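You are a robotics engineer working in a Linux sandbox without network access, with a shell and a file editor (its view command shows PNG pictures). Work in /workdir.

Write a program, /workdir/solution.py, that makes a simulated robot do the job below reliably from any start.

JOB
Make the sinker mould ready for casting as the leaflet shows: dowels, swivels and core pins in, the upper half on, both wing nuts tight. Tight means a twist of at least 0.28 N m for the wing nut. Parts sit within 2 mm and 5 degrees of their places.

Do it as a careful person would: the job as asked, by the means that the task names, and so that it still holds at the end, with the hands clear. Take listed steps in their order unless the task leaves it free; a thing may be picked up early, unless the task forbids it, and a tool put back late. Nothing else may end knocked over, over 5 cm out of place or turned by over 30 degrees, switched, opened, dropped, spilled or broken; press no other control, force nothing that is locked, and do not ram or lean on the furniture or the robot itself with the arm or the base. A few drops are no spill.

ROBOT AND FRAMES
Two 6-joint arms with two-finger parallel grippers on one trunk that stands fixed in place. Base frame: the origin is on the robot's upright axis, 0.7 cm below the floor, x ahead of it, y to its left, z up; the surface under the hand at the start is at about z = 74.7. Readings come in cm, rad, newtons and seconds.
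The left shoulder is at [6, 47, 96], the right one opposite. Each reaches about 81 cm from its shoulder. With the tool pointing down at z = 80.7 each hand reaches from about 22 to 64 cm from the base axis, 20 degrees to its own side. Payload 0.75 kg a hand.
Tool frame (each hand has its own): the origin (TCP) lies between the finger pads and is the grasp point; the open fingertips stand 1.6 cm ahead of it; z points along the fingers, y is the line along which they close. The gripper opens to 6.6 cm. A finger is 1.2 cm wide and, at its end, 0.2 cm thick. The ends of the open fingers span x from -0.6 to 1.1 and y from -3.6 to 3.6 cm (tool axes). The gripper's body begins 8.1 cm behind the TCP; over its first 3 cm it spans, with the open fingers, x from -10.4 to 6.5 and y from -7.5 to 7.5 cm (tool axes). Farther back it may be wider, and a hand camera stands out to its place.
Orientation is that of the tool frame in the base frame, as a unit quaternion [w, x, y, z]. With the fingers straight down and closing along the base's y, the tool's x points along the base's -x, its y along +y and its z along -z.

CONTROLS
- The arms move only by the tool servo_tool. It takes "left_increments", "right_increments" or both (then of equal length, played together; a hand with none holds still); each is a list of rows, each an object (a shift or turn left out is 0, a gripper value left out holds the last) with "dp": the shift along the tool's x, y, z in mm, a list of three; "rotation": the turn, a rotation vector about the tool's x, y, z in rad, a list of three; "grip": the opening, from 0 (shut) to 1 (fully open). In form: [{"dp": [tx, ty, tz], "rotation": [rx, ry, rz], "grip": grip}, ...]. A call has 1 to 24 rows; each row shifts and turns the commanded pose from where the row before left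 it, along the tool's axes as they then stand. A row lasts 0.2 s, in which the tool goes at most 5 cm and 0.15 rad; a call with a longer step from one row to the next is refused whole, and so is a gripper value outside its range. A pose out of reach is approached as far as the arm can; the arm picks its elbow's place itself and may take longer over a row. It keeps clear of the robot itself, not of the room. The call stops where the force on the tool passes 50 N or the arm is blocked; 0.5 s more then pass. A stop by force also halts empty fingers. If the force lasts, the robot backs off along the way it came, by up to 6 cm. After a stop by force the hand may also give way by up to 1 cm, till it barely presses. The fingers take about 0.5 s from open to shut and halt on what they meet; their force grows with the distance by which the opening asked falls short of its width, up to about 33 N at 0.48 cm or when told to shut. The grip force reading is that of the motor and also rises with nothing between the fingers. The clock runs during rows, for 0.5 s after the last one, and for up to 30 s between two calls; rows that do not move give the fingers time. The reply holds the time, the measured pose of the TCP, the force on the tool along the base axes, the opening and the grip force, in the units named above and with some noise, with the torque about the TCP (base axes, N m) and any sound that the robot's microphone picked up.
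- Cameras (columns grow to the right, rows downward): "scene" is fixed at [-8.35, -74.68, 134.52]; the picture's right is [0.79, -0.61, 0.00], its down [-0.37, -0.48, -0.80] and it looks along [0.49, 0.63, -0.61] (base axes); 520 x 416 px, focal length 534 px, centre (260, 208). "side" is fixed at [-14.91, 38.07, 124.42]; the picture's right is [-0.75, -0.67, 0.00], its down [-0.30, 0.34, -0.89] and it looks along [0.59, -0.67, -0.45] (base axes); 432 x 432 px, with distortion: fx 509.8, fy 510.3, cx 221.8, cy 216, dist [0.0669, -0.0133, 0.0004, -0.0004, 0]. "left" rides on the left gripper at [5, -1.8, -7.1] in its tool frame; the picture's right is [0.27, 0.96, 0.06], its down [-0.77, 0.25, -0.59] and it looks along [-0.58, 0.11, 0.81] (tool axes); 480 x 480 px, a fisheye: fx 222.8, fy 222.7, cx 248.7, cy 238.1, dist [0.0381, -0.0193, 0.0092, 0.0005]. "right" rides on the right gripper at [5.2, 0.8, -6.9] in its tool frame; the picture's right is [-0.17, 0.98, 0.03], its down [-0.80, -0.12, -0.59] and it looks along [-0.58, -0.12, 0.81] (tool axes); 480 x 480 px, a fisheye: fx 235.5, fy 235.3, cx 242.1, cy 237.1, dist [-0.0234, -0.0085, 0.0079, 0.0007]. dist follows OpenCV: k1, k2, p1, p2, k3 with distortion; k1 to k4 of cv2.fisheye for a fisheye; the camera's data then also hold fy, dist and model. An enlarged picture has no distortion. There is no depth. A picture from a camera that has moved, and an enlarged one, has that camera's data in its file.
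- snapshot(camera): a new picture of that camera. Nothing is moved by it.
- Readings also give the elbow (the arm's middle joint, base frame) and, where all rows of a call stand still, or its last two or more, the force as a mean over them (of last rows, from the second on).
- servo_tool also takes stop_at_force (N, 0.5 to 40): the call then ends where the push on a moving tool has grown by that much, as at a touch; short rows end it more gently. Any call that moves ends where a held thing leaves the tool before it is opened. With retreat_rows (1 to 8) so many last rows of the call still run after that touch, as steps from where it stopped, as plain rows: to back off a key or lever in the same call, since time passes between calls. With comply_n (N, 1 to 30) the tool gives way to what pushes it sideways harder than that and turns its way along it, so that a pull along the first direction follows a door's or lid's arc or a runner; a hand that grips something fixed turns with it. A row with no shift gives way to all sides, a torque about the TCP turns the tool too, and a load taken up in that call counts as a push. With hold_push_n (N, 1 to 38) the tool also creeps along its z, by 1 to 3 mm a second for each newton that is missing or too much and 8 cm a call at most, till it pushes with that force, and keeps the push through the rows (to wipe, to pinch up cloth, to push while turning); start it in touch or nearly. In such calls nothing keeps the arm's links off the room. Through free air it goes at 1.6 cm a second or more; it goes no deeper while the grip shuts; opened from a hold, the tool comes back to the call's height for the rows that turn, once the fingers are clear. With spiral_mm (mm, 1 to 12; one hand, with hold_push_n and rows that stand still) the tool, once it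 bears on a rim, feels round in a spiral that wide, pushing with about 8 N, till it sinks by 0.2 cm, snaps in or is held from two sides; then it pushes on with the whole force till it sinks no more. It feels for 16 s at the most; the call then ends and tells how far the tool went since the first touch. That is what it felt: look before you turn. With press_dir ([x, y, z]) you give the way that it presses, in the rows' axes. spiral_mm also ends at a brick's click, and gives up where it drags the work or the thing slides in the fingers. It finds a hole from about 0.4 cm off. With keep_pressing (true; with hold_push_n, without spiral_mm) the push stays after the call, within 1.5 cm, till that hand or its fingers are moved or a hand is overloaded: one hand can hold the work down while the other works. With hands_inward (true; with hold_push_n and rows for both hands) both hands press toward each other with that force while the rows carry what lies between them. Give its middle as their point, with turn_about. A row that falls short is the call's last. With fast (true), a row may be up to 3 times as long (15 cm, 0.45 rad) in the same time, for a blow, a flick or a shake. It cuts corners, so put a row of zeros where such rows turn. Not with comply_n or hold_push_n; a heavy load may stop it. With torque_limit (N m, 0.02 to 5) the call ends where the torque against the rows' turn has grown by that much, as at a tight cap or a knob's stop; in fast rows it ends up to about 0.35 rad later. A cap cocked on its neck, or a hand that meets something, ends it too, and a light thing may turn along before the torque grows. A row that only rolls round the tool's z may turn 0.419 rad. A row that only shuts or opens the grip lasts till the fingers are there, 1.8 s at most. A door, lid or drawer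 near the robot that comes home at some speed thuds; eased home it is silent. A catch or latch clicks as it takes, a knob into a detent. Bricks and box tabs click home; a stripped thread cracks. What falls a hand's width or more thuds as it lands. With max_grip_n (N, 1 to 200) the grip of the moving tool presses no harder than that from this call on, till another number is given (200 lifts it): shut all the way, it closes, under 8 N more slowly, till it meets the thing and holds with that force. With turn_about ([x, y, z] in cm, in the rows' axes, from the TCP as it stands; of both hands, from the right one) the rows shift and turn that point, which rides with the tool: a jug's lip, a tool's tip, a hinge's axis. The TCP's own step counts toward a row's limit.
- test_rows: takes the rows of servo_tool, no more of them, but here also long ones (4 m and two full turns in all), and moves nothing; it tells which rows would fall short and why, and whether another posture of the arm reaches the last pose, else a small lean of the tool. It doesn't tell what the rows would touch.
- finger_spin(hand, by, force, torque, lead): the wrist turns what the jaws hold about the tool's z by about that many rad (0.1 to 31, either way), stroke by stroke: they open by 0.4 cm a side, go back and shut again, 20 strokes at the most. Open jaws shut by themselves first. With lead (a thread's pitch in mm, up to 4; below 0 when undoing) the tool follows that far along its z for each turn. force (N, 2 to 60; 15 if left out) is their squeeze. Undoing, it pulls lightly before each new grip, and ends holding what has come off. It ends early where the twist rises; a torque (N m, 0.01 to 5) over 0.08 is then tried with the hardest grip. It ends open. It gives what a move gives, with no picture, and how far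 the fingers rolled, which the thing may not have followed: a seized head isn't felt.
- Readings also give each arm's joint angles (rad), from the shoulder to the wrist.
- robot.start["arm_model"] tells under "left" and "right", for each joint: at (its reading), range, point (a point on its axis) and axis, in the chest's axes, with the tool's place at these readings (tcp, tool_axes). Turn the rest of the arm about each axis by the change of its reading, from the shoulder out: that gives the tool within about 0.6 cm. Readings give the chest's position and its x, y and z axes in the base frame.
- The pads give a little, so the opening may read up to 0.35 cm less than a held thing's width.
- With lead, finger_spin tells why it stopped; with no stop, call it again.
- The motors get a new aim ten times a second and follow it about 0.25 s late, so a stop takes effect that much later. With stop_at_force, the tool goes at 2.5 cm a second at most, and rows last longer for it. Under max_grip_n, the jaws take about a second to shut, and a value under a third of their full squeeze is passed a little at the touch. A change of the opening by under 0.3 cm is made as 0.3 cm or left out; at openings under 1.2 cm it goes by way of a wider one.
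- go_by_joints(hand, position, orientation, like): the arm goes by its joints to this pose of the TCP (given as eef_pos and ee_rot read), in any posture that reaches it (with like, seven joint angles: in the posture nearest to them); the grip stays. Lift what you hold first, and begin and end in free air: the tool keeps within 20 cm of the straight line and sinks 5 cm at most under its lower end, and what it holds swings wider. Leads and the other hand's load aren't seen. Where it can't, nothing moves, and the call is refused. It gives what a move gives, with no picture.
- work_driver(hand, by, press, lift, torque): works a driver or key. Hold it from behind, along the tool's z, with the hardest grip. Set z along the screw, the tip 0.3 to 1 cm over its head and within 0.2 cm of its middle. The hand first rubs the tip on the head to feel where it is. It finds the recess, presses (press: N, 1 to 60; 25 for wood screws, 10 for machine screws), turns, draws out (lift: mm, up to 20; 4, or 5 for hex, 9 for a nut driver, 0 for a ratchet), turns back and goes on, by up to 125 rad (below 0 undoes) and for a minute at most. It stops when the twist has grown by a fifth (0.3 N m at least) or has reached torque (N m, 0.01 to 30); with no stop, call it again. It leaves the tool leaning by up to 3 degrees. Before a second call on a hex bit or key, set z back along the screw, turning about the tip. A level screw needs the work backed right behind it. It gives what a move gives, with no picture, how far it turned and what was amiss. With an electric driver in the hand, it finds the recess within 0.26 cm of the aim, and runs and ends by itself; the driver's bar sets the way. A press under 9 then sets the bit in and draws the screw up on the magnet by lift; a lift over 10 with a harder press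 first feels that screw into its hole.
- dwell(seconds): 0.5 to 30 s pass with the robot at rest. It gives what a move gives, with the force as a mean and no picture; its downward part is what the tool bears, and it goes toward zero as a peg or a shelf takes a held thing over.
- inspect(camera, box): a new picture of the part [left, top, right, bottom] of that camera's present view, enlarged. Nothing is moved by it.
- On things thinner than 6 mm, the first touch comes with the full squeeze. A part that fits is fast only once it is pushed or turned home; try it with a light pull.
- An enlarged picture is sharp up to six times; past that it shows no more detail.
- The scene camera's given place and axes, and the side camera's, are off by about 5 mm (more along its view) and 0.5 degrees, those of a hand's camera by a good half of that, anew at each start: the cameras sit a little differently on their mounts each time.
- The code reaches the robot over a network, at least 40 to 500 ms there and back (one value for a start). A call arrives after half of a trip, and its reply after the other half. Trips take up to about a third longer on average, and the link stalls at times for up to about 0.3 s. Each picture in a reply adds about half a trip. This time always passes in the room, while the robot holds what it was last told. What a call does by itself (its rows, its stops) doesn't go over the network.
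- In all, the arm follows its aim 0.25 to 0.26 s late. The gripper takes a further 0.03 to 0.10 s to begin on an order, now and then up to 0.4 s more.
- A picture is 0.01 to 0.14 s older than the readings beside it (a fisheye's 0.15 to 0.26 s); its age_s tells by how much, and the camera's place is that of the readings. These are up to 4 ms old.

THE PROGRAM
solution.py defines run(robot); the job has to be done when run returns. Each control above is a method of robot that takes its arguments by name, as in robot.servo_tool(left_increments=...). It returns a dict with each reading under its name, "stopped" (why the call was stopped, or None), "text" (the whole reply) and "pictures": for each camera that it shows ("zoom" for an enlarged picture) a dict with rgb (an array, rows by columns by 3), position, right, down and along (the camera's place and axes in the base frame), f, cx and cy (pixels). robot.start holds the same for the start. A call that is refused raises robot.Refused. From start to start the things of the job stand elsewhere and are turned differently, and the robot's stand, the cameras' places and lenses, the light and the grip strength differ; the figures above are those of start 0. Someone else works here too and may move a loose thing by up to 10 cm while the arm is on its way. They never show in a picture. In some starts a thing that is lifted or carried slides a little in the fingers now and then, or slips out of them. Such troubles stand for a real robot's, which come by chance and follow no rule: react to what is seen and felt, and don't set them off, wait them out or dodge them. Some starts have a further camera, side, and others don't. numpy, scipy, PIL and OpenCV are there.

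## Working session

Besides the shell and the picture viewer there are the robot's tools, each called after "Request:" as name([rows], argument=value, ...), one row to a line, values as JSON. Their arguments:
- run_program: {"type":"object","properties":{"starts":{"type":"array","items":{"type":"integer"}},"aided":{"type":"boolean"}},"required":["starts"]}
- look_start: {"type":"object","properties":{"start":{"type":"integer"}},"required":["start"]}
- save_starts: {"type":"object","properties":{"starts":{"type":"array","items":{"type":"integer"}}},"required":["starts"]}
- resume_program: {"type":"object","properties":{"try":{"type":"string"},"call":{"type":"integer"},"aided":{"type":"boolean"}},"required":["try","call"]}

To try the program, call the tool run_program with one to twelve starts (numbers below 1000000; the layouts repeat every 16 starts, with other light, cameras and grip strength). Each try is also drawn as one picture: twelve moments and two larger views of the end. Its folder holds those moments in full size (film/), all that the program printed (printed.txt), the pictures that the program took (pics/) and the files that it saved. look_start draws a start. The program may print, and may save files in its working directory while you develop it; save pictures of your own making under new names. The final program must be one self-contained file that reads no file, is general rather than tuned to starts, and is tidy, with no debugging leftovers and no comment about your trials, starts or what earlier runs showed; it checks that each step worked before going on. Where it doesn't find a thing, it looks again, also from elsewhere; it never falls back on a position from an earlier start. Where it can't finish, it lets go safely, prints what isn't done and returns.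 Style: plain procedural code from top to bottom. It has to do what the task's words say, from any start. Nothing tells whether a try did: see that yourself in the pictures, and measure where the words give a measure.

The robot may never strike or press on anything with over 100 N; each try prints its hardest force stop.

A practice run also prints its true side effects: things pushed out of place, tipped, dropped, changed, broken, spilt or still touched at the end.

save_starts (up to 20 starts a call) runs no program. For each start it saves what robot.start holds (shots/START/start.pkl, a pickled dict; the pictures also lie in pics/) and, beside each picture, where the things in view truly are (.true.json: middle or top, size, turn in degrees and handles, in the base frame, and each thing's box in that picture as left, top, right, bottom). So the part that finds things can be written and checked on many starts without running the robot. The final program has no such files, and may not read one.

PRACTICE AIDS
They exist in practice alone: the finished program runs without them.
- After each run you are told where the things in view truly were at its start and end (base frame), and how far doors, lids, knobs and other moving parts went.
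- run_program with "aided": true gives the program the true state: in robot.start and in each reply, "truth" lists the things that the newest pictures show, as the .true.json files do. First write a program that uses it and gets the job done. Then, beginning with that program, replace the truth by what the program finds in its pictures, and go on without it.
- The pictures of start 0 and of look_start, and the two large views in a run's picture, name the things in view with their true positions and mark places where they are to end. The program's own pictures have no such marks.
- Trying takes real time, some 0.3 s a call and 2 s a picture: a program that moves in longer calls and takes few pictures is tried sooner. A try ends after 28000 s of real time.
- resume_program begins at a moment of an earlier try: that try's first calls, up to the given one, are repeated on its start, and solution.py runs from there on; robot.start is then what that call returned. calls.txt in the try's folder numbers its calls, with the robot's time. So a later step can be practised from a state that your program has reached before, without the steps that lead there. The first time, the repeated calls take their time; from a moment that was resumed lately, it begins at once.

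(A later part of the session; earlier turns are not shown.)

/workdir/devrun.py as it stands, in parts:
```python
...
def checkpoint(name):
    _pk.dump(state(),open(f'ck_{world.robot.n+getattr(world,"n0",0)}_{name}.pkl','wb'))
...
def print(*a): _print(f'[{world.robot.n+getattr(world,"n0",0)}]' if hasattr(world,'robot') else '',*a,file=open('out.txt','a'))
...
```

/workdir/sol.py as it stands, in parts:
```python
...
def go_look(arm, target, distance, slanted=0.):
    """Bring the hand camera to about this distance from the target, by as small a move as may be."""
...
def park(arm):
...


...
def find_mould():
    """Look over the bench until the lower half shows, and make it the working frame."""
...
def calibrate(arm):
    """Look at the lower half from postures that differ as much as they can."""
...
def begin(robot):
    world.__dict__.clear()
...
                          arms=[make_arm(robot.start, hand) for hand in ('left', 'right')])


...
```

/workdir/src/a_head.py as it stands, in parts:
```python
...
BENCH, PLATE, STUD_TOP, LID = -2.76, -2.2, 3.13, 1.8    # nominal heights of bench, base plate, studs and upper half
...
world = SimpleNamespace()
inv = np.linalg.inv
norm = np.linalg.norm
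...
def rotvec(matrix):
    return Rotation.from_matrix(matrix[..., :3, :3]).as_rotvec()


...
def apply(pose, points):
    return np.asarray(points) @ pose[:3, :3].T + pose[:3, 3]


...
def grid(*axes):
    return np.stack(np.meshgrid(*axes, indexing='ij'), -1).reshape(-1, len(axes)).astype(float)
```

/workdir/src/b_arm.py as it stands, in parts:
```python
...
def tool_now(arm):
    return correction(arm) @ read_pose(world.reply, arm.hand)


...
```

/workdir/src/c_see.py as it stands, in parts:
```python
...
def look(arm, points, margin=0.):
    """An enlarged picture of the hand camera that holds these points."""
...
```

```bash
cd /workdir && cat src/c_see.py src/d_shapes.py
```

```text
# ---------------------------------------------------------------- pictures

def look(arm, points, margin=0.):
    """An enlarged picture of the hand camera that holds these points."""
    local = apply(inv(tool_now(arm) @ arm.mount @ arm.mount_error), points)
    lens = arm.lens
    angle = np.minimum(np.arctan2(norm(local[:, :2], axis=1), local[:, 2]), 1.05)
    radius = lens['f'] * angle * np.polyval(np.r_[lens['dist'][3::-1], 1], angle ** 2)
    spots = unit(local[:, :2]) * radius[:, None] + [lens['cx'], lens['cy']]
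    middle, half = (spots.max(0) + spots.min(0)) / 2, np.maximum(np.ptp(spots, axis=0) / 2 + margin, 30)
    box = np.clip([middle - half, middle + half], 0, lens['rgb'].shape[1::-1])
    picture = world.robot.inspect(camera=arm.hand, box=box.round().astype(int).ravel().tolist())['pictures']['zoom']
    view = make_view(picture, correction(arm) @ camera_pose(picture) @ arm.mount_error)
    for side in (-1, 1):
        cover(view, apply(tool_now(arm), finger(gap_now(arm), side, [-.04, 4.5])))
        cover(view, apply(tool_now(arm), finger(gap_now(arm), side, [4.5, 6.5])))
    return view


def make_view(picture, pose):
    return SimpleNamespace(rgb=picture['rgb'], tones={0: 16 * np.sqrt(picture['rgb'].astype(np.float32) + 4)},
                           pose=pose, read=camera_pose(picture), focal=picture['f'],
                           centre=np.array([picture['cx'], picture['cy']]) - .5,
                           free=np.pad(np.ones(np.subtract(picture['rgb'].shape[:2], 6), np.uint8), 3))


def pixels(view, points):
    local = apply(inv(view.pose), points)
    return local[..., :2] / np.maximum(local[..., 2:], .1) * view.focal + view.centre


def cover(view, solid):
    """Leave out of a picture what this convex body hides."""
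    hull = cv2.convexHull(np.clip(pixels(view, solid), -2e4, 2e4).round().astype(np.int32))
    cv2.fillConvexPoly(view.free, hull, 0)
    cv2.polylines(view.free, [hull], True, 0, 3 + int(view.focal / 100))


def in_view(view, spots):
    spots = np.clip(spots + .5, 0, np.subtract(view.free.shape[::-1], 1)).astype(int)
    return view.free[spots[..., 1], spots[..., 0]] > 0


def tones(view, blur):
    if blur not in view.tones:
        view.tones[blur] = cv2.GaussianBlur(view.tones[0], (0, 0), blur)
    return view.tones[blur]


def sample(image, spots):
    spots = spots.astype(np.float32)
    return cv2.remap(image, spots[..., 0], spots[..., 1], cv2.INTER_LINEAR, borderMode=cv2.BORDER_REPLICATE)


def trace(view, outline, pose):
    """A shape's visible edges: their points, pixels, normals in the picture and signs."""
    edge = outline(apply(inv(pose), view.pose[:3, 3]) / world.size)
    points = edge[:, :3] * world.size
    spots = pixels(view, apply(pose, points))
    along = unit(pixels(view, apply(pose, points + .01 * edge[:, 3:6])) - spots)
    return points, spots, along[:, ::-1] * [1, -1], edge[:, 6]


def nearest_edges(view, spots, normals, signs, reach):
    """Distance along each normal to the likeliest edge in the picture, and that edge's contrast."""
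    step = max(1, round(reach / 10))
    ticks = np.arange(-int(reach / step) - 2, int(reach / step) + 3) * step
    strip = sample(tones(view, .7 * step), spots[:, None] + normals[:, None] * ticks[:, None])
    change = (strip[:, 2:] - strip[:, :-2]) / 2
    contrast = np.sqrt((change ** 2).mean(2)) * (signs[:, None] * change.mean(2) >= 0)
    before, here, after = contrast[:, :-2], contrast[:, 1:-1], contrast[:, 2:]
    peak = (here >= before) & (here > after)
    places = ticks[2:-2] + peak * step * .5 * (before - after) / np.minimum(before - 2 * here + after, -1e-6)
    best = np.arange(len(spots)), np.argmax(peak * here / (here + 8) * np.exp(-(places / reach) ** 2), 1)
    return places[best], (here * peak)[best] * in_view(view, spots)


def fit(views, outline, guess, spread, reaches=(12, 8, 5, 3, 2, 2)):
    """Lay a shape's edges onto those in the pictures.  `spread` says how far off the guess may be, in the shape's
    own axes.  Gives the pose, and the share of its edges that were found."""
    pose, prior = guess, np.diag(1 / np.square(spread))
    for reach in reaches:
        found = []
        for view in views:
            points, spots, normals, signs = trace(view, outline, pose)
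            distance, contrast = nearest_edges(view, spots, normals, signs, reach)
            found.append((view, points, normals, spots + normals * distance[:, None], contrast))
        for width in np.array([.6, .4, .25]) * reach:
            away = inv(guess) @ pose
            matrix, pull, hits = prior.copy(), -prior @ np.r_[away[:3, 3], rotvec(away)], []
            for view, points, normals, goals, contrast in found:
                seen = inv(view.pose) @ pose
                local = apply(seen, points)
                miss = ((goals - pixels(view, apply(pose, points))) * normals).sum(1)
                depth = np.maximum(local[:, 2:], .1)
                slope = np.c_[normals, -(normals * local[:, :2] / depth).sum(1)] * view.focal / depth @ seen[:3, :3]
                slope = np.c_[slope, np.cross(points, slope)]
                weight = contrast ** 2 / (contrast ** 2 + 16) / (1 + (miss / width) ** 2) ** 2 / (.6 * reach) ** 2
                matrix += slope.T @ (slope * weight[:, None])
                pull += slope.T @ (weight * miss)
                hits += list(((abs(miss) < .55 * reach) & (contrast > 2.5))[in_view(view, goals)])
            change = np.linalg.solve(matrix, pull)
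            pose = pose @ frame(change[:3], change[3:])
    return pose, np.sum(hits) / max(len(hits), 12)


def top_view(view, centre, half, cell):
    """The picture as it falls on the level plane through `centre`: tones, where they are valid, and the points."""
    ticks = np.arange(-round(half / cell), round(half / cell) + 1) * cell
    points = grid(ticks, ticks, [0]).reshape(len(ticks), len(ticks), 3) + centre
    spots = pixels(view, points)
    grain = norm(pixels(view, centre + [cell, 0, 0]) - pixels(view, centre))
    return sample(tones(view, max(.7, round(.4 * grain))), spots), in_view(view, spots), points


def edge_field(image, valid):
    """Edge directions as complex numbers of twice the angle, near 1 in size wherever an edge is clear."""
    slope = (cv2.Sobel(image, cv2.CV_32F, 0, 1) + 1j * cv2.Sobel(image, cv2.CV_32F, 1, 0)) / 8
    field = (slope ** 2).mean(2)
    field *= valid / (abs(field) + 16)
    return cv2.GaussianBlur(field.real, (0, 0), .8) + 1j * cv2.GaussianBlur(field.imag, (0, 0), .8)


def cast(view, points, height):
    """Where the lines of sight through these points meet a level plane."""
    eye = view.pose[:3, 3]
    return eye + (points - eye) * (height - eye[2]) / (points[..., 2:] - eye[2])


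def search(view, outline, poses, radius, cell, extent):
    """Slide a shape over a level plane, from each of the poses (which share their place).  Best matches first."""
    centre = poses[0][:3, 3]
    field = edge_field(*top_view(view, centre, radius + extent, cell)[:2])
    span = round(radius / cell)
    windows = np.lib.stride_tricks.sliding_window_view(field, (2 * span + 1, 2 * span + 1))
    matches = []
    for pose in poses:
        edge = outline(apply(inv(pose), view.pose[:3, 3]) / world.size)[::2]
        flat = cast(view, apply(pose, edge[:, :3] * world.size), centre[2])
        along = unit(cast(view, apply(pose, edge[:, :3] * world.size + .01 * edge[:, 3:6]), centre[2]) - flat)
        cells = np.clip(np.round((flat - centre) / cell).astype(int) + len(windows) // 2, 0, len(windows) - 1)
        wanted = -((along[:, 0] - 1j * along[:, 1]) ** 2).astype(np.complex64)
        scores = np.tensordot(wanted, windows[cells[:, 0], cells[:, 1]], 1).real / len(edge)
        shift = (np.array(np.unravel_index(scores.argmax(), scores.shape)) - span) * cell
        nearer = (view.pose[2, 3] - pose[2, 3]) / (view.pose[2, 3] - centre[2])
        matches.append((scores.max(), frame([*shift * nearer, 0]) @ pose))
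    return sorted(matches, key=lambda match: -match[0])


# ---------------------------------------------------------------- shapes
# An outline gives the edges that show from the point `eye`, one row each: point, direction and a sign, which is 1
# where the left side is the lighter one, -1 where it is the darker one and 0 where that is open.

def line(start, end, count, sign=0):
    start, end = np.array(start, float), np.array(end, float)
    parts = (np.arange(count)[:, None] + .5) / count
    return np.c_[start + (end - start) * parts, np.tile(unit(end - start), (count, 1)), np.full(count, sign)]


def arc(centre, wide, deep, count, sign=0, start=0., end=2 * np.pi):
    angle = start + (end - start) * (np.arange(count) + .5) / count
    cos, sin, none = np.cos(angle), np.sin(angle), np.zeros(count)
    return np.c_[np.c_[wide * cos, deep * sin, none] + centre, -wide * sin, deep * cos, none, none + sign]


def flanks(eye, start, end, radius, count, sign=0):
    """The two sides of a round rod; the sign is that of its inside."""
    start, end = np.array(start, float), np.array(end, float)
    axis = unit(end - start)
    toward = eye - start - axis * ((eye - start) @ axis)
    near = min(1., radius / (norm(toward) + 1e-9))
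    front, side = unit(toward) * radius * near, np.cross(axis, unit(toward)) * radius * np.sqrt(1 - near ** 2)
    return np.r_[line(start + front + side, end + front + side, count, sign),
                 line(end + front - side, start + front - side, count, sign)]


def behind(eye, edge, low, high):
    """Which edge points a box hides."""
    way = eye - edge[:, :3] + 1e-9
    first, second = (np.array(low) + .02 - edge[:, :3]) / way, (np.array(high) - .02 - edge[:, :3]) / way
    return np.maximum(np.minimum(first, second).max(1), 0) < np.minimum(np.maximum(first, second).min(1), 1)


def mould_outline(eye):
    edge = [line([9.7, 2.81, 0], [-9.7, 2.81, 0], 40), line([-11.4, -5.8, PLATE], [11.4, -5.8, PLATE], 24)]
    for x in (-5.8, 0, 5.8):
        edge += [arc([x, .1, 0], 1.195, 1.195, 26, -1, -1.07, 4.21), line([x + .487, -2.7, 0], [x + .487, -1.1, 0], 6, -1),
                 line([x - .487, -1.1, 0], [x - .487, -2.7, 0], 6, -1)]
    for end in (-1, 1):
        edge += [line([9.8 * end, -2.7, 0], [9.8 * end, 2.7, 0], 14), arc([7.3 * end, 1.9, 0], .405, .405, 16, -1),
                 line([11.59 * end, -5.6, PLATE], [11.59 * end, 3.1, PLATE], 10),
                 flanks(eye, [8.5 * end, 0, .3], [8.5 * end, 0, 3], .4, 6), arc([8.5 * end, 0, STUD_TOP], .3, .3, 8)]
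        edge += [line([a * end, -2.81, 0], [b * end, -2.81, 0], 6) for a, b in ((.6, 2.55), (3.25, 5.2), (6.4, 9.7))]
        edge += [arc([10.7 * end, y, -2.15], .335, .335, 10, 1) for y in (-4.8, 2.2)]
        for side in (-1, 1):
            x = 2.9 * end
            edge += [arc([x, .2, 0], 1, 1.59, 14, -1, 1.57 * side + .3, 1.57 * side + 2.84),
                     line([x + .232 * side, -2.1 - .6 * side, 0], [x + .232 * side, -2.1 + .6 * side, 0], 5, -1),
                     line([x + .232 * side, 2.2 - .3 * side, 0], [x + .232 * side, 2.2 + .3 * side, 0], 3, -1),
                     line([x + .485 * side, -5.3, -.74], [x + .485 * side, -3.9, -.74], 4),
                     line([x - .4, -4.61 + .79 * side, -.74], [x + .4, -4.61 + .79 * side, -.74], 2)]
    edge = np.vstack(edge)
    return edge[~behind(eye, edge, [-9.95, -2.95, PLATE], [9.95, 2.95, 0])]


def turned(axis, *profile):
    """Corner points of a round body, from pairs of a place along the axis and the radius there."""
    rings = [arc([0, 0, place], radius, radius, 40)[:, :3] for place, radius in profile]
    return np.roll(np.vstack(rings), axis - 2, axis=1)


def silhouette(eye, solids, spacing, sign=0):
    """The outer edge of several convex bodies."""
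    across = unit(np.cross(eye, [.01, .02, 1]))
    plane = np.array([across, np.cross(unit(eye), across)]).T
    loops, edges = [], []
    for solid in solids:
        flat = solid @ plane / (1 - solid @ eye / (eye @ eye))[:, None]
        order = cv2.convexHull(flat.astype(np.float32), returnPoints=False).ravel()
        loops.append(np.c_[solid, flat][np.r_[order, order[0]]])
    for loop in loops:
        sides = np.diff(loop, axis=0)
        lengths = np.r_[0, np.cumsum(norm(sides[:, 3:], axis=1))]
        marks = np.interp(np.arange(spacing / 2, lengths[-1], spacing), lengths, np.arange(len(loop)) * .9999)
        points = loop[marks.astype(int)] + sides[marks.astype(int)] * (marks % 1)[:, None]
        shown = np.ones(len(marks), bool)
        for other in loops:
            if other is not loop:
                normals = unit(np.diff(other[:, [4, 3]], axis=0) * [1, -1])
                shown &= (points[:, 3:] @ normals.T - (other[1:, 3:] * normals).sum(1)).max(1) > .03
        edges.append(np.c_[points[:, :3], unit(sides[marks.astype(int), :3]), np.full(len(marks), sign)][shown])
    return np.vstack(edges)


DOWEL = [turned(2, (-1.5, .28), (-1.3, .39), (1.3, .39), (1.5, .28))]
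BARREL = [turned(1, (-.8, .25), (-.52, .41), (0, .435), (.52, .41), (.8, .25))]
PIN = [turned(1, (-1.5, .55), (-1.33, .7), (1.33, .7), (1.5, .55)), turned(1, (1.5, .15), (6.8, .15))]
WING = np.array([[x, y, z] for x, z in ((.7, .35), (1.39, .72), (1.88, 1.42), (1.81, 1.9), (1.41, 2), (1, 1.6), (.62, .95))
                 for y in (-.17, .17)])
NUT = [turned(2, (0, .85), (1, .675)), WING, WING * [-1, 1, 1]]


def dowel_outline(eye):
    return silhouette(eye, DOWEL, .1, -1)


def swivel_outline(eye):
    rings = np.vstack([arc([0, 1.56 * end, 0], .528, .528, 22, 0, .5 - 1.57 * end, 5.78 - 1.57 * end) for end in (-1, 1)])
    wire = np.pad(.107 * unit(np.cross(rings[:, 3:6], eye - rings[:, :3])), ((0, 0), (0, 4)))
    return np.r_[rings + wire, rings - wire, silhouette(eye, BARREL, .15)]


def pin_outline(eye):
    return silhouette(eye, PIN, .17)


def nut_outline(eye):
    top = [arc([0, 0, 1], radius, radius, 24) for radius in (.4, .675) if unit(eye)[2] > .2]
    return np.vstack([silhouette(eye, NUT, .15)] + top)


def lid_outline(eye):
    edge = [silhouette(eye, [grid([-9.8, 9.8], [-2.8, 2.8], [LID])], .45),
            silhouette(eye, [grid([-6.5, 6.5], [-2.53, -1.37], [LID])], .6)]
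    edge += [arc([x, .2, LID], .75, .75, 14) for x in (-5.8, -2.9, 0, 2.9, 5.8)]
    for end in (-1, 1):
        edge += [arc([8.5 * end, 0, LID], .44, .44, 16, -1), arc([7.3 * end, 1.9, LID], .41, .41, 16, -1)]
    return np.vstack(edge)
```

```bash
cd /workdir && cat src/e_room.py src/f_calib.py src/g_kinds.py
```

```text
# ---------------------------------------------------------------- keeping clear of things

def box(pose, low, high):
    return inv(pose @ frame(np.add(low, high) / 2)), np.subtract(high, low) / 2


def distances(points, boxes):
    """How far each point is outside the nearest box."""
    nearest = np.full(points.shape[:-1], 99.)
    for inward, half in boxes:
        beyond = abs(apply(inward, points)) - half
        nearest = np.minimum(nearest, norm(np.maximum(beyond, 0), axis=-1) + np.minimum(beyond.max(-1), 0))
    return nearest


def swept(poses, points):
    return np.einsum('nij,pj->npi', poses[:, :3, :3], points) + poses[:, None, :3, 3]


def finger(opening, side, depths, across=2):
    """Points on a finger, in tool axes, at these distances from its tip; it tapers toward the tip."""
    depth, wide, thick = grid(depths, np.linspace(0, 1, 2 * across - 1), np.linspace(0, 1, across)).T
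    return np.c_[-.17 - .46 * depth + wide * (1.04 + .66 * depth),
                 side * (opening / 2 + thick * np.minimum(.15 + .47 * depth, 3)), TIP - depth]


BODY = np.r_[grid([-10.4, -4.5, 2.5], np.linspace(-7.5, 7.5, 9), [-7.7]), grid([4.5, 6.5], np.linspace(-3, 3, 5), [-7.8]),
             grid([-10.4, 6.5], [-7.5, 7.5], [-11.1]), grid([-4, 4], [-4, 4], [-16, -23])]


def hand(opening, depths=(0, 3, 6), across=2):
    return np.r_[BODY, finger(opening, 1, depths, across), finger(opening, -1, depths, across)]


def walls(arm):
    return [box(arm.base, [-50, -80, 0], [14, 80, 90])] + world.leaflet


def headroom(arm, joints):
    """How far the hand and its load stay from all that is on the bench, for each set of joint angles."""
    points = swept(tool_at(arm, joints), np.r_[hand(JAW), arm.load])
    return np.minimum(points[..., 2] - STUD_TOP - .5, distances(points, walls(arm))).min(1)


def travel(arm, goal, rest=0):
    """Go to these joint angles on an arc that is just high enough."""
    parts = np.linspace(0, 1, 17)[:, None]
    straight = joints_now(arm) + parts * (goal - joints_now(arm))
    ends = np.minimum(headroom(arm, straight[[0, -1]]), 3) - .3
    needed = np.minimum(ends[0] + 12 * parts, ends[1] + 12 * (1 - parts)).clip(max=3).ravel()
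    bows = grid([0], [0, -.1, -.2, -.35, -.55, -.8], [0, -.25, .25, -.5, .5], [0], [0, -.4, .4], [0])
    best = -np.inf, straight
    for bow in sorted(bows, key=norm):
        way = straight + np.sin(np.pi * parts) * bow
        room = (headroom(arm, way) - needed).min()
        if leeway(way).min() >= min(0, leeway(straight).min()) and room > best[0]:
            best = room, way
        if best[0] >= 0:
            break
    arm.aim = joints_now(arm) + arm.heading * SLACK
    return follow(arm, best[1][1:], rest=rest)


# ---------------------------------------------------------------- finding the mould and calibrating the arms on it

MOULD_CORNERS = np.r_[grid([-11.6, 11.6], [-5.8, 3.2], [PLATE]), grid([-9.8, 9.8], [-2.8, 2.8], [0])]
SIGHT = unit(np.array([-.12, 0, 1]))                    # a line of sight that the fingers leave free, in tool axes


def viewpoints(arm, target, distances):
    """Joint readings from which the hand camera sees the target, and how slanted each view is."""
    choices = grid(np.radians(np.arange(0, 61, 10)), np.radians(np.arange(0, 360, 20)),
                   np.radians(np.arange(0, 360, 30)), distances)
    slant, bearing, roll, distance = choices.T
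    poses = (frame(target) @ spin(2, bearing) @ spin(1, slant) @ frame(distance[:, None] * UP) @ spin(2, roll - bearing)
             @ spin(1, np.pi - np.arcsin(SIGHT[0])) @ frame(-arm.mount[:3, 3]))
    joints = solve(arm, poses)
    good = (leeway(joints) > .05) & ((poses[:, 1, 3] < 3) | bool(world.leaflet))
    good[good] = headroom(arm, joints[good]) > 2.5
    return joints[good], slant[good]


def go_look(arm, target, distance, slanted=0.):
    """Bring the hand camera to about this distance from the target, by as small a move as may be."""
    joints, slant = viewpoints(arm, target, [distance])
    if not len(joints):
        return False
    travel(arm, joints[np.argmin(abs(slant - slanted) + .15 * norm(joints - joints_now(arm), axis=1))], 1)
    return True


def park(arm):
    travel(arm, np.array([0, -.3, 2.1, 0, 1.2, 0]))


def spot_mould(view, guess, turns, radius):
    """Pose of the lower half in a picture, searched round a guess; None if it does not show."""
    eye, spread = view.pose[:3, 3], [3, 3, 3, .2, .2, .2]
    poses = [frame((guess[:3, 3] - eye) * farther) @ guess @ spin(2, turn)
             for farther in (0, -.05, .05, -.1, .1) for turn in np.radians(turns)]
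    for _, pose in search(view, mould_outline, poses, radius, .25, 15)[:6]:
        pose, _ = fit([view], mould_outline, pose, spread, (12, 10, 8, 6))
        pose, share = fit([view], mould_outline, pose, spread, (6, 4, 3, 2, 2))
        if share > .72 and in_view(view, trace(view, mould_outline, pose)[1]).mean() > .6:
            return pose
    return None


def find_mould():
    """Look over the bench until the lower half shows, and make it the working frame."""
    between = np.mean([tool_now(arm)[1, 3] for arm in world.arms])
    for ahead, aside in ((48, 0), (48, -18), (48, 18), (36, 0), (58, 0), (48, -36), (48, 36)):
        target = frame([ahead, between + aside, 77], [0, 0, -np.pi / 2])
        for arm in world.arms:
            arm.base = inv(target)
        arm, other = sorted(world.arms, key=lambda arm: norm(arm.shoulder - target[:3, 3]))
        park(other)
        if go_look(arm, np.zeros(3), 36):
            view = look(arm, grid([-24, 24], [-15, 15], [0]))
            pose = spot_mould(view, np.eye(4), np.arange(-40, 41, 4), 16)
            if pose is not None:
                world.base = inv(target @ frame(pose[:3, 3], UP * yaw_of(pose)))
                for arm in world.arms:
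                    arm.base = world.base
                return
    raise Trouble('the lower half is nowhere to be seen')


def set_errors(values):
    """Take on these errors of the parts' size and of each arm, given in units of how large they tend to be."""
    world.errors, world.size = values, 1 + .06 * values[0]
    for arm, own in zip(world.arms, values[1:].reshape(2, 18)):
        arm.zero = own[:6] * [.02, .012, .012, .05, .03, .05]
        arm.mount_error = frame(own[6:9] * .3, own[9:12] * .006)
        arm.base = frame(own[12:15] * 3, own[15:] * [.006, .006, .1]) @ world.base


def fit_errors():
    """Find the errors that best explain all sightings of the lower half."""
    def misfit(values):
        set_errors(values)
        parts = [values]
        for arm in world.arms:
            if arm.sightings:
                joints, mounts, seen = (np.array(column) for column in zip(*arm.sightings))
                seen[:, :3, 3] *= world.size
                poses = tool_at(arm, joints) @ mounts @ arm.mount_error @ seen
                miss = np.c_[poses[:, :3, 3] / .04, rotvec(poses) / .003]
                parts.append((miss / (1 + (miss ** 2).sum(1, keepdims=True) / 25) ** .25).ravel())
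        return np.concatenate(parts)
    set_errors(least_squares(misfit, world.errors, method='lm', max_nfev=500, ftol=1e-4).x)


def add_sighting(arm, view, pose):
    seen = inv(view.pose) @ pose
    seen[:3, 3] /= world.size
    arm.sightings.append((joints_now(arm), inv(forward(arm, joints_now(arm))) @ view.read, seen))
    fit_errors()


def calibrate(arm):
    """Look at the lower half from postures that differ as much as they can."""
    visited = [joints_now(arm)]
    while len(arm.sightings) < 11:
        if len(visited) > 22:
            raise Trouble(f'the {arm.hand} hand camera does not make out the lower half')
        known = len(arm.sightings) > 2
        joints, slant = viewpoints(arm, np.array([0, -1, 0]), [17, 23, 30, 38] if known else [30, 38])
        novelty = norm((joints[:, None] - visited) * [3, 2, 1.5, 1.5, 1.5, .6], axis=2).min(1)
        visited.append(joints[np.argmax(np.minimum(novelty, 9 if known else .8) - slant ** 2
                                        - .1 * norm(joints - visited[-1], axis=1))])
        travel(arm, visited[-1], 2)
        view = look(arm, MOULD_CORNERS * world.size, 6 if known else 25)
        pose = spot_mould(view, np.eye(4), [0] if known else np.arange(-9, 10, 3), 3 if known else 8)
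        if pose is not None:
            print('sight', arm.hand, offset(np.eye(4), pose).round(3), round(world.size, 4))  #DEV
            add_sighting(arm, view, pose)


def begin(robot):
    world.__dict__.clear()
    world.__dict__.update(robot=robot, reply=robot.start, size=1., errors=np.zeros(37), leaflet=[],
                          arms=[make_arm(robot.start, hand) for hand in ('left', 'right')])


# ---------------------------------------------------------------- the parts, their seats and the ways to hold them

def grips(axes, low, high, tilts, places=(0,)):
    """Tool poses from above in these axes, closing along y and leaning about it.  The fingertips reach down to `low`,
    and the part of the pads under `high` is centred on each of the places along x."""
    pad, poses = finger(0, 0, np.linspace(0, 2, 21), 6), []
    for tilt, place in grid(np.radians(tilts), places):
        points = apply(spin(1, np.pi + tilt), pad)
        lift = low - points[:, 2].min()
        middle = points[points[:, 2] + lift < high, 0].mean()
        poses.append((axes @ frame([place - middle, 0, lift]) @ spin(1, np.pi + tilt), tilt ** 2))
    return poses


def make_kind(name, outline, solids, width, holds, turns, rests, seats, drop=0.):
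    """`turns` map the part onto itself, `rests` are the ways it lies on a level top, and it is let go `drop` above its seat."""
    def sized(pose):
        return frame(pose[:3, 3] * world.size, rotvec(pose))
    return SimpleNamespace(name=name, outline=outline, solids=[solid * world.size for solid in solids],
                           width=width * world.size, grips=np.array([pose for pose, _ in holds]),
                           costs=np.array([cost for _, cost in holds]), turns=turns, drop=drop,
                           rests=[sized(rest) for rest in rests], seats=[sized(frame(seat)) for seat in seats])


def make_kinds():
    same, across, size = np.eye(4), spin(2, np.pi / 2), world.size
    tilts, halves, steps = np.arange(-48, 49, 6), np.array([0, np.pi]), np.radians(np.arange(0, 360, 15))
    world.dowel = make_kind(
        'dowel', dowel_outline, DOWEL, .78,
        grips(same, .3 * size, 1.3 * size, tilts) + grips(spin(1, -np.pi / 2), -.3, .1, tilts, [.8]),
        np.r_[spin(2, steps), spin(0, np.pi) @ spin(2, steps)], [frame(UP * 1.5), raised(spin(1, np.pi / 2), .39)],
        [[-7.3, 1.9, 0], [7.3, 1.9, 0]], .3)
    world.swivel = make_kind(
        'swivel', swivel_outline, BARREL + [grid([-.63, .63], [-2.2, 2.2], [-.1, .1])], .87,
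        grips(across, -.33 * size, .1, tilts), np.r_[spin(2, halves), spin(1, np.pi) @ spin(2, halves)],
        [frame(UP * .435)], [[x, -1.91, 0] for x in (0, -5.8, 5.8)], .38 * size)
    world.pin = make_kind(
        'core pin', pin_outline, PIN, 1.4,
        grips(across, -.5 * size, .1, tilts) + grips(inv(across), -.5 * size, .1, tilts), spin(1, halves),
        [frame(UP * .7)], [[x, -4.39, 0] for x in (-2.9, 2.9)], .05)
    world.lid = make_kind(
        'upper half', lid_outline, [grid([-9.8, 9.8], [-2.8, 2.8], [0, LID])], 5.6,
        grips(same, .45, LID, tilts) + grips(spin(2, np.pi), .45, LID, tilts), same[None], [same], [[0, 0, 0]])
    world.nut = make_kind(
        'wing nut', nut_outline, NUT, 1.65, grips(same, .15, .6, tilts), spin(2, halves), [same],
        [[x, 0, STUD_TOP] for x in (-8.5, 8.5)])
    world.kinds = [world.dowel, world.swivel, world.pin, world.lid, world.nut]


def obstacles(arm, but=None):
    """Boxes round the bench, the lower half and all parts but one."""
    fixed = [([-99, -99, -9], [99, 99, BENCH]), ([-11.6, -5.8, -9], [11.6, 3.2, PLATE]), ([-9.8, -2.8, -9], [9.8, 2.8, 0])]
    for end in (-1, 1):
        fixed += [([2.9 * end - .49, -5.4, -9], [2.9 * end + .49, -3.8, -.74]),
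                  ([8.5 * end - .38, -.38, -9], [8.5 * end + .38, .38, STUD_TOP])]
    return (walls(arm) + [box(np.eye(4), *np.multiply(ends, world.size)) for ends in fixed]
            + [box(part.pose, solid.min(0), solid.max(0)) for part in world.parts if part is not but
               for solid in part.kind.solids])


def effort(arm, poses, opening, but):
    """How awkward each tool pose is for the arm; infinite where it is out of reach or the hand does not fit."""
    joints, above = solve(arm, poses), solve(arm, raised(poses, 4))
    good = (leeway(joints) > 0) & (leeway(above) > 0) & (poses[:, 2, 2] < -.4) & (abs(poses[:, 2, 1]) < .12)
    points, boxes = swept(poses[good], hand(opening, (0, .5, 1, 1.5, 2.1, 2.8, 3.6, 4.5, 6), 3)), obstacles(arm, but)
    beside = distances(points + .7 * UP, boxes).min(1)
    costs = np.full(len(poses), np.inf)
    costs[good] = (4 * np.maximum(1 - above[good, 2], 0) ** 2 + 2 * np.maximum(.6 - beside, 0) ** 2
                   + .1 * np.maximum(abs(joints[good, 5]) - 2, 0) + .1 * np.maximum(1 - points[:, :len(BODY), 2].min(1), 0)
                   + np.where(distances(points, boxes).min(1) > -.03, 0, np.inf))
    return costs


def stations(arm, part, poses, holds, slack):
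    """For each hold, the effort and the tool pose of the easiest way to have the part at one of these poses."""
    tools = (np.array(poses)[:, None] @ part.kind.turns).reshape(-1, 1, 4, 4) @ holds
    costs = effort(arm, tools.reshape(-1, 4, 4), min(JAW, part.kind.width + slack), part).reshape(tools.shape[:2])
    return costs.min(0), tools[costs.argmin(0), np.arange(len(holds))]


def release_poses(kind, seat):
    yaws = np.radians(np.arange(0, 180, 15)) if kind is world.nut else np.zeros(1)
    return raised(seat, kind.drop) @ spin(2, yaws)
```

```bash
cd /workdir && cat build.sh devrun.py devtail.py x1.py dv.py tplan.py; cat mont.py
```

```text
#!/bin/bash
cd /workdir; cat src/*.py devrun.py $1 devtail.py > solution.py; cat src/*.py > sol.py; python3 -c "import ast;ast.parse(open('solution.py').read())"

# ---- development wrapper
import sys as _sys; _sys.path.insert(0,'/workdir')
import dev as _dev, pickle as _pk, time as _time
np.set_printoptions(precision=3,suppress=True,linewidth=200)
cv2.setNumThreads(1)
_look=look
def look(arm,points,margin=0.):
    v=_look(arm,points,margin); v.n=world.robot.n
    world.robot.note(view=v.n,pose=v.pose,size=world.size,hand=arm.hand,tool=tool_now(arm),gap=gap_now(arm),base=arm.base,by=_sys._getframe(1).f_code.co_name,tag=getattr(world,'tag',None))
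    return v
def state():
    d={k:v for k,v in world.__dict__.items() if k not in ('robot','reply')}
    return d
def checkpoint(name):
    _pk.dump(state(),open(f'ck_{world.robot.n+getattr(world,"n0",0)}_{name}.pkl','wb'))
def true_frame():
    A,B=[inv(a.base) for a in world.arms]
    return frame((A[:3,3]+B[:3,3])/2,UP*np.mean([yaw_of(inv(a.base)) for a in world.arms]))
def truth0():
    import lib0,json,glob
    i=world.layout if hasattr(world,"layout") else lib0.which(world.robot); seen={}
    for f in glob.glob(f'/workdir/shots/{i}/pics/*.true.json'):
        for t in json.load(open(f))['things']: seen[t['name'],tuple(t['centre'])]=t
    W=true_frame(); W[2,3]=min(t['foot_top_z'][0] for t in seen.values())+2.8*world.size
    return [(t['name'],inv(W)@frame(t['centre'],UP*np.radians(t['yaw']))) for t in seen.values()]
_print=print
def print(*a): _print(f'[{world.robot.n+getattr(world,"n0",0)}]' if hasattr(world,'robot') else '',*a,file=open('out.txt','a'))
def restore(robot,run):
    import glob
    for f in glob.glob(f'/workdir/runs/{run:03d}_*/ck_*.pkl'):
        n=int(f.split('ck_')[1].split('_')[0])
        for e in _dev.load(f.split('/ck_')[0]):
            if e[0]==n and 'time_s' in e[3] and max(abs(np.subtract(e[3][h+'_eef_pos'],robot.start[h+'_eef_pos'])).max() for h in ('left','right'))<.3 and abs(e[3]['time_s']-robot.start['time_s'])<5:
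                world.__dict__.update(_pk.load(open(f,'rb')),robot=robot,reply=robot.start); world.layout=int(f.split('_start')[1].split('/')[0])%16; print('restored',f); return
    raise RuntimeError('no checkpoint')

_run=run
def run(robot):
    import traceback; t=_time.time()
    try: _run(_dev.Rec(robot))
    except Exception: print(traceback.format_exc()); _print('CRASH',traceback.format_exc()[-300:])
    print('real',round(_time.time()-t),'cpu',round(_time.process_time()))
def run(robot):
    begin(robot); t=_time.process_time()
    find_mould(); print('found',inv(world.base)[:3,3],_time.process_time()-t)
    for arm in sorted(world.arms,key=lambda a:norm(tool_now(a)[:3,3])):
        calibrate(arm); park(arm)
    print('size',world.size,_time.process_time()-t,world.reply['time_s'])
    for a in world.arms: print(inv(a.base)[:3,3],np.degrees(rotvec(inv(a.base))),np.degrees(a.zero),a.mount_error[:3,3])
    checkpoint('cal'); T=truth0(); rng=np.random.default_rng(0)
    for arm in world.arms:
        other=[a for a in world.arms if a is not arm][0]
        for name,P in T:
            if name.split()[-1] in ('pin','swivel','nut','half') and norm(apply(arm.base,arm.shoulder)-P[:3,3])<norm(apply(other.base,other.shoulder)-P[:3,3]):
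                world.tag=(name,P); big=name.endswith('half')
                for sl in (0,.7):
                    if go_look(arm,P[:3,3],22,sl): look(arm,apply(P,grid([-10,10],[-3,3],[0]) if big else grid([-2.2,2.2],[-4.5,4.5] if 'core' in name else [-2.2,2.2],[0])),3)
        for k in range(8):
            for _ in range(1000):
                G=frame(rng.uniform([-15,-12,7],[15,0,8]))@spin(2,rng.uniform(-3,3))@spin(1,np.pi+rng.uniform(-.4,.4))
                if leeway(solve(arm,G))>.03 and leeway(solve(arm,raised(G,3)))>.03: break
            travel(arm,solve(arm,raised(G,3)),0); out=[offset(tool_now(arm),raised(G,3))[:3]*10]
            for hh in (1,0):
                glide(arm,raised(G,hh)); out.append(offset(tool_now(arm),raised(G,hh))[:3]*10)
            for j in range(8):
                if settle(arm,G,.025,tries=1): break
                out.append(offset(tool_now(arm),G)[:3]*10)
            print(' '.join('(%.1f %.1f)'%(norm(o[:2]),o[2]) for o in out),np.degrees(offset(tool_now(arm),G)[3:]).round(1))
        park(arm)
    # gripper shape seen by the other hand
    A,B=sorted(world.arms,key=lambda a:norm(apply(a.base,a.shoulder)))[::-1]
    C=apply(A.base,[40,0,95]); sg=1 if B.hand=='left' else -1
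    V=frame(C+B.base[:3,:3]@[-4,sg*24,3])@frame(turn=rotvec(B.base))@spin(2,-sg*1.4)@spin(1,np.pi/2+.1)@spin(2,np.pi)
    js,sl=viewpoints(B,C+[0,0,4],[28]); j=js[np.argmax(sl+.02*sg*apply(inv(B.base),tool_at(B,js)[:,:3,3])[:,1]-.05*abs(js[:,5]))]
    travel(B,j,1)
    for k in range(8):
        G=frame(C)@spin(2,k*np.pi/4)@spin(1,np.pi); q=solve(A,G)
        if leeway(q)<0: continue
        travel(A,q,1)
        for op in (1.5,6.6):
            set_jaws(A,op); play(A,A.aim[None]); world.tag=('grip',tool_now(A),gap_now(A),A.hand)
            look(B,apply(tool_now(A),grid([-2,2],[-4,4] if op>2 else [-2.5,2.5],[-4,2])),2)
            if op>2: look(B,apply(tool_now(A),grid([-11,8],[-8,8],[-15,2])),2)
"""offline helpers"""
import dev,cv2,numpy as np,sol,glob,pickle,sys
from sol import *
from mont import mont
np.set_printoptions(precision=3,suppress=True,linewidth=200)
def views(run):
    L=dev.load(run); pic={e[0]:e[3]['pictures']['zoom'] for e in L if e[1]=='inspect' and 'zoom' in e[3]['pictures']}; out=[]
    for e in L:
        if e[1]=='note' and 'view' in e[2]:
            out.append(SimpleNamespace(n=e[0],pic=pic[e[0]],**e[2]))
    return out
def V(x):
    world.size=x.size; return make_view(x.pic,x.pose)
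def rect(v,P,hx,hy,k,step=.5):
    xs=np.arange(-hx*k,hx*k)/k; ys=-np.arange(-hy*k,hy*k)/k
    X,Y=np.meshgrid(xs,ys); im=sample(v.rgb,pixels(v,apply(P,np.stack([X,Y,0*X],-1)*world.size)))[:,:,::-1].copy()
    im=(255*(im/255.)**.7).astype(np.uint8); o=im.copy()
    for g in np.arange(-12,12.01,step):
        c=(255,255,0) if abs(g-round(g))<.01 else (255,128,128)
        cv2.line(o,(int(round((g+hx)*k)),0),(int(round((g+hx)*k)),9999),c,1); cv2.line(o,(0,int(round((hy-g)*k))),(9999,int(round((hy-g)*k))),c,1)
    im=cv2.addWeighted(im,.65,o,.35,0); cv2.circle(im,(int(hx*k),int(hy*k)),3,(0,0,255),-1); return im
def draw(v,items,k=1,text=None,gamma=.8):
    im=cv2.resize((255*(v.rgb[:,:,::-1]/255.)**gamma).astype(np.uint8),None,fx=k,fy=k,interpolation=cv2.INTER_CUBIC)
    for outline,P in items:
        for s in trace(v,outline,P)[1]:
            if abs(s).max()<5000: cv2.circle(im,tuple(int(x) for x in np.round(((s+.5)*k-.5)*4)),4,(0,255,0),-1,cv2.LINE_AA,2)
    if text: cv2.putText(im,text,(4,16),0,.55,(0,0,0),3); cv2.putText(im,text,(4,16),0,.55,(0,255,255),1)
    return im
from dv import *
import json,time
M={0:(45.6,-12.7),2:(50.8,1.2),3:(56.4,2.4),5:(50,3.7),11:(41.2,19),13:(42,1),1:(44,5),4:(52,-4),6:(54,-10),7:(48,-23),8:(53,-1),9:(40,10),10:(51,1),12:(54,-3),14:(52,-1),15:(44,6)}
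def setup(i,dyaw=0,dx=0):
    st=pickle.load(open(f'shots/{i}/start.pkl','rb')); begin(SimpleNamespace(start=st)); seen={}
    for f in glob.glob(f'shots/{i}/pics/*.true.json'):
        for t in json.load(open(f))['things']: seen[t['name'],tuple(t['centre'])]=t
    T=list(seen.values()); world.size=[t['size'][0]/19.6 for t in T if 'half' in t['name']][0]; z=min(t['foot_top_z'][0] for t in T)
    W=inv(frame([M[i][0]+dx,M[i][1],z-BENCH*world.size],[0,0,-np.pi/2+dyaw]))
    for a in world.arms: a.base=W
    make_kinds(); world.parts=[]
    for t in T:
        P=W@frame([*t['centre'][:2],t['foot_top_z'][0]],UP*np.radians(t['yaw']))
        k={'upper mould half':world.lid,'black dowel pin':world.dowel,'brass swivel':world.swivel,'red core pin':world.pin,'wing nut':world.nut}.get(t['name'])
        if k: world.parts.append(SimpleNamespace(kind=k,pose=P@k.rests[0]@frame([0,-2.65*world.size*(k is world.pin),0])))
        if t['name']=='leaflet': world.leaflet=[box(P@frame([0,-9.65,0])@spin(0,1.1),[-21,0,-15],[21,29.7,0])]
if __name__=='__main__':
  for i in range(16):
    setup(i); t=time.time(); out=[]
    for k in world.kinds:
        ps=[p for p in world.parts if p.kind is k]; ps.sort(key=lambda p:p.pose[0,3])
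        for p,seat in zip(ps,sorted(k.seats,key=lambda s:s[0,3])):
            r=[]
            for a in world.arms:
                c1,_=stations(a,p,[p.pose],k.grips,.9); c2,T2=stations(a,p,release_poses(k,seat),k.grips,.5); c=c1+c2+k.costs; g=c.argmin(); r.append((c[g],a.hand[0],np.degrees(np.arccos(-T2[g,2,2])),c1.min(),c2.min()))
            b=min(r); out.append('%s%s%.1f/%d'%(k.name[0],b[1].upper(),b[0],round(b[2])) if b[0]<99 else '%s(%.1f,%.1f)'%(k.name[0],min(x[3] for x in r),min(x[4] for x in r))); p.pose=seat
    print(i,' '.join(out),round(time.time()-t,1))
import sys,cv2,numpy as np
def mont(files,out,cols=4,size=None):
    ims=[cv2.imread(f) if isinstance(f,str) else f for f in files]
    if size: ims=[cv2.resize(i,(size,int(size*i.shape[0]/i.shape[1])),interpolation=cv2.INTER_AREA if size<i.shape[1] else cv2.INTER_CUBIC) for i in ims]
    h=max(i.shape[0] for i in ims); w=max(i.shape[1] for i in ims)
    rows=(len(ims)+cols-1)//cols
    M=np.zeros((rows*h,cols*w,3),np.uint8)
    for k,i in enumerate(ims):
        M[k//cols*h:k//cols*h+i.shape[0],k%cols*w:k%cols*w+i.shape[1]]=i
    cv2.imwrite(out,M)
if __name__=='__main__':
    mont(sys.argv[4:],sys.argv[1],int(sys.argv[2]),int(sys.argv[3]) or None)
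```

```bash
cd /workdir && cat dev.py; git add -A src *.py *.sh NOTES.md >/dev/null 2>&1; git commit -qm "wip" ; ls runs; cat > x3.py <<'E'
def run(robot):
    begin(robot); t=_time.process_time()
    find_mould(); print('found',inv(world.base)[:3,3],_time.process_time()-t)
    for arm in sorted(world.arms,key=lambda a:norm(tool_now(a)[:3,3])):
        calibrate(arm); park(arm)
    print('size',world.size,_time.process_time()-t,world.reply['time_s'])
    for a in world.arms: print(inv(a.base)[:3,3],np.degrees(rotvec(inv(a.base))),np.degrees(a.zero),a.mount_error[:3,3])
    checkpoint('cal')
E
./build.sh x3.py
```

```text
"""Development helpers: recording proxy."""
import pickle, time, numpy as np, cv2
class Rec:
    def __init__(s, robot, fn='log.pkl'):
        s._r=robot; s.start=robot.start; s.Refused=robot.Refused; s._f=open(fn,'wb'); s.n=0
        s._dump('start',{},robot.start,0)
    def _dump(s,name,kw,r,dt):
        r=dict(r); r['pictures']={c:{k:v for k,v in p.items() if k!='rgb'} for c,p in r.get('pictures',{}).items()}
        pickle.dump((s.n,name,kw,r,dt),s._f); s._f.flush()
    def note(s,**kw): pickle.dump((s.n,'note',kw,{},0),s._f); s._f.flush()
    def __getattr__(s,name):
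        f=getattr(s._r,name)
        def g(**kw):
            t=time.time(); s.n+=1
            try: r=f(**kw)
            except s.Refused as e:
                s._dump(name,kw,{'refused':str(e)},time.time()-t); raise
            s._dump(name,kw,r,time.time()-t)
            for p in r.get('pictures',{}).values(): p['n']=s.n
            return r
        return g

import glob, os
class Lazy(dict):
    def __missing__(s,k):
        if k=='rgb': return cv2.imread(s['file'])[:,:,::-1].copy()
        raise KeyError(k)
def load(run):
    if not os.path.isdir(str(run)): run=glob.glob('/workdir/runs/%03d_*'%int(run))[0]
    out=[]; f=open(run+'/log.pkl','rb')
    files=sorted((int(os.path.basename(x).split('_')[0]),os.path.basename(x)[:-4].split('_')[1],x) for x in glob.glob(run+'/pics/*.png'))
    by={}
    for n,c,x in files: by.setdefault(c,[]).append(x)
    while True:
        try: e=pickle.load(f)
        except Exception: break
        for c,p in list(e[3].get('pictures',{}).items()):
            p=Lazy(p); p['file']=by[c].pop(0) if by.get(c) else None; p['n']=e[0]; e[3]['pictures'][c]=p
        out.append(e)
    return out
002_start2
004_start0
005_start0
005_start11
005_start13
005_start2
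005_start3
005_start5
006_start0
006_start3
007_start0
007_start3
008_start0
008_start3
009_start0
010_start0
011_start3
011_start6
012_start0
013_start0
014_start0bash: git: command not found
```

View /workdir/start0/pics/000_scene.png

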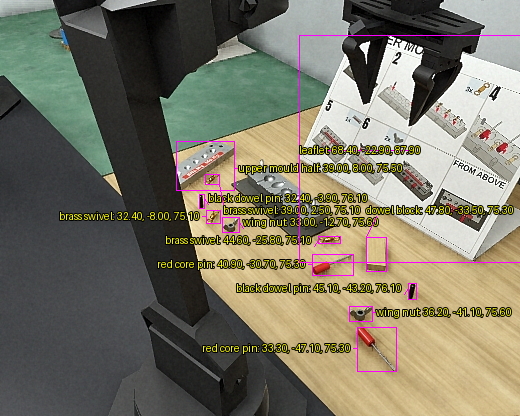

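```bash
cd /workdir && mkdir -p bak && cp -r src bak/src_a && cat >> x3.py <<'E'
    def nearest(p): return sorted(world.arms,key=lambda a:norm(apply(a.base,a.shoulder)-p))
    arm,other=nearest(np.zeros(3)); world.tag='leaflet'
    if go_look(arm,np.array([0,10,0]),38,.45): look(arm,grid([-34,34],[2,24],[BENCH]))
    park(arm); last=None
    for x in (-22,-3,16,35):
        for y in (-17,3):
            p=np.array([x,y,BENCH]); arm,other=nearest(p)
            if last is other: park(other)
            last=arm; world.tag=('tile',p)
            if go_look(arm,p,30): look(arm,p+grid([-12,12],[-12,12],[0]))
    park(arm); checkpoint('sur')
E
./build.sh x3.py
```

```text
(no output)
```

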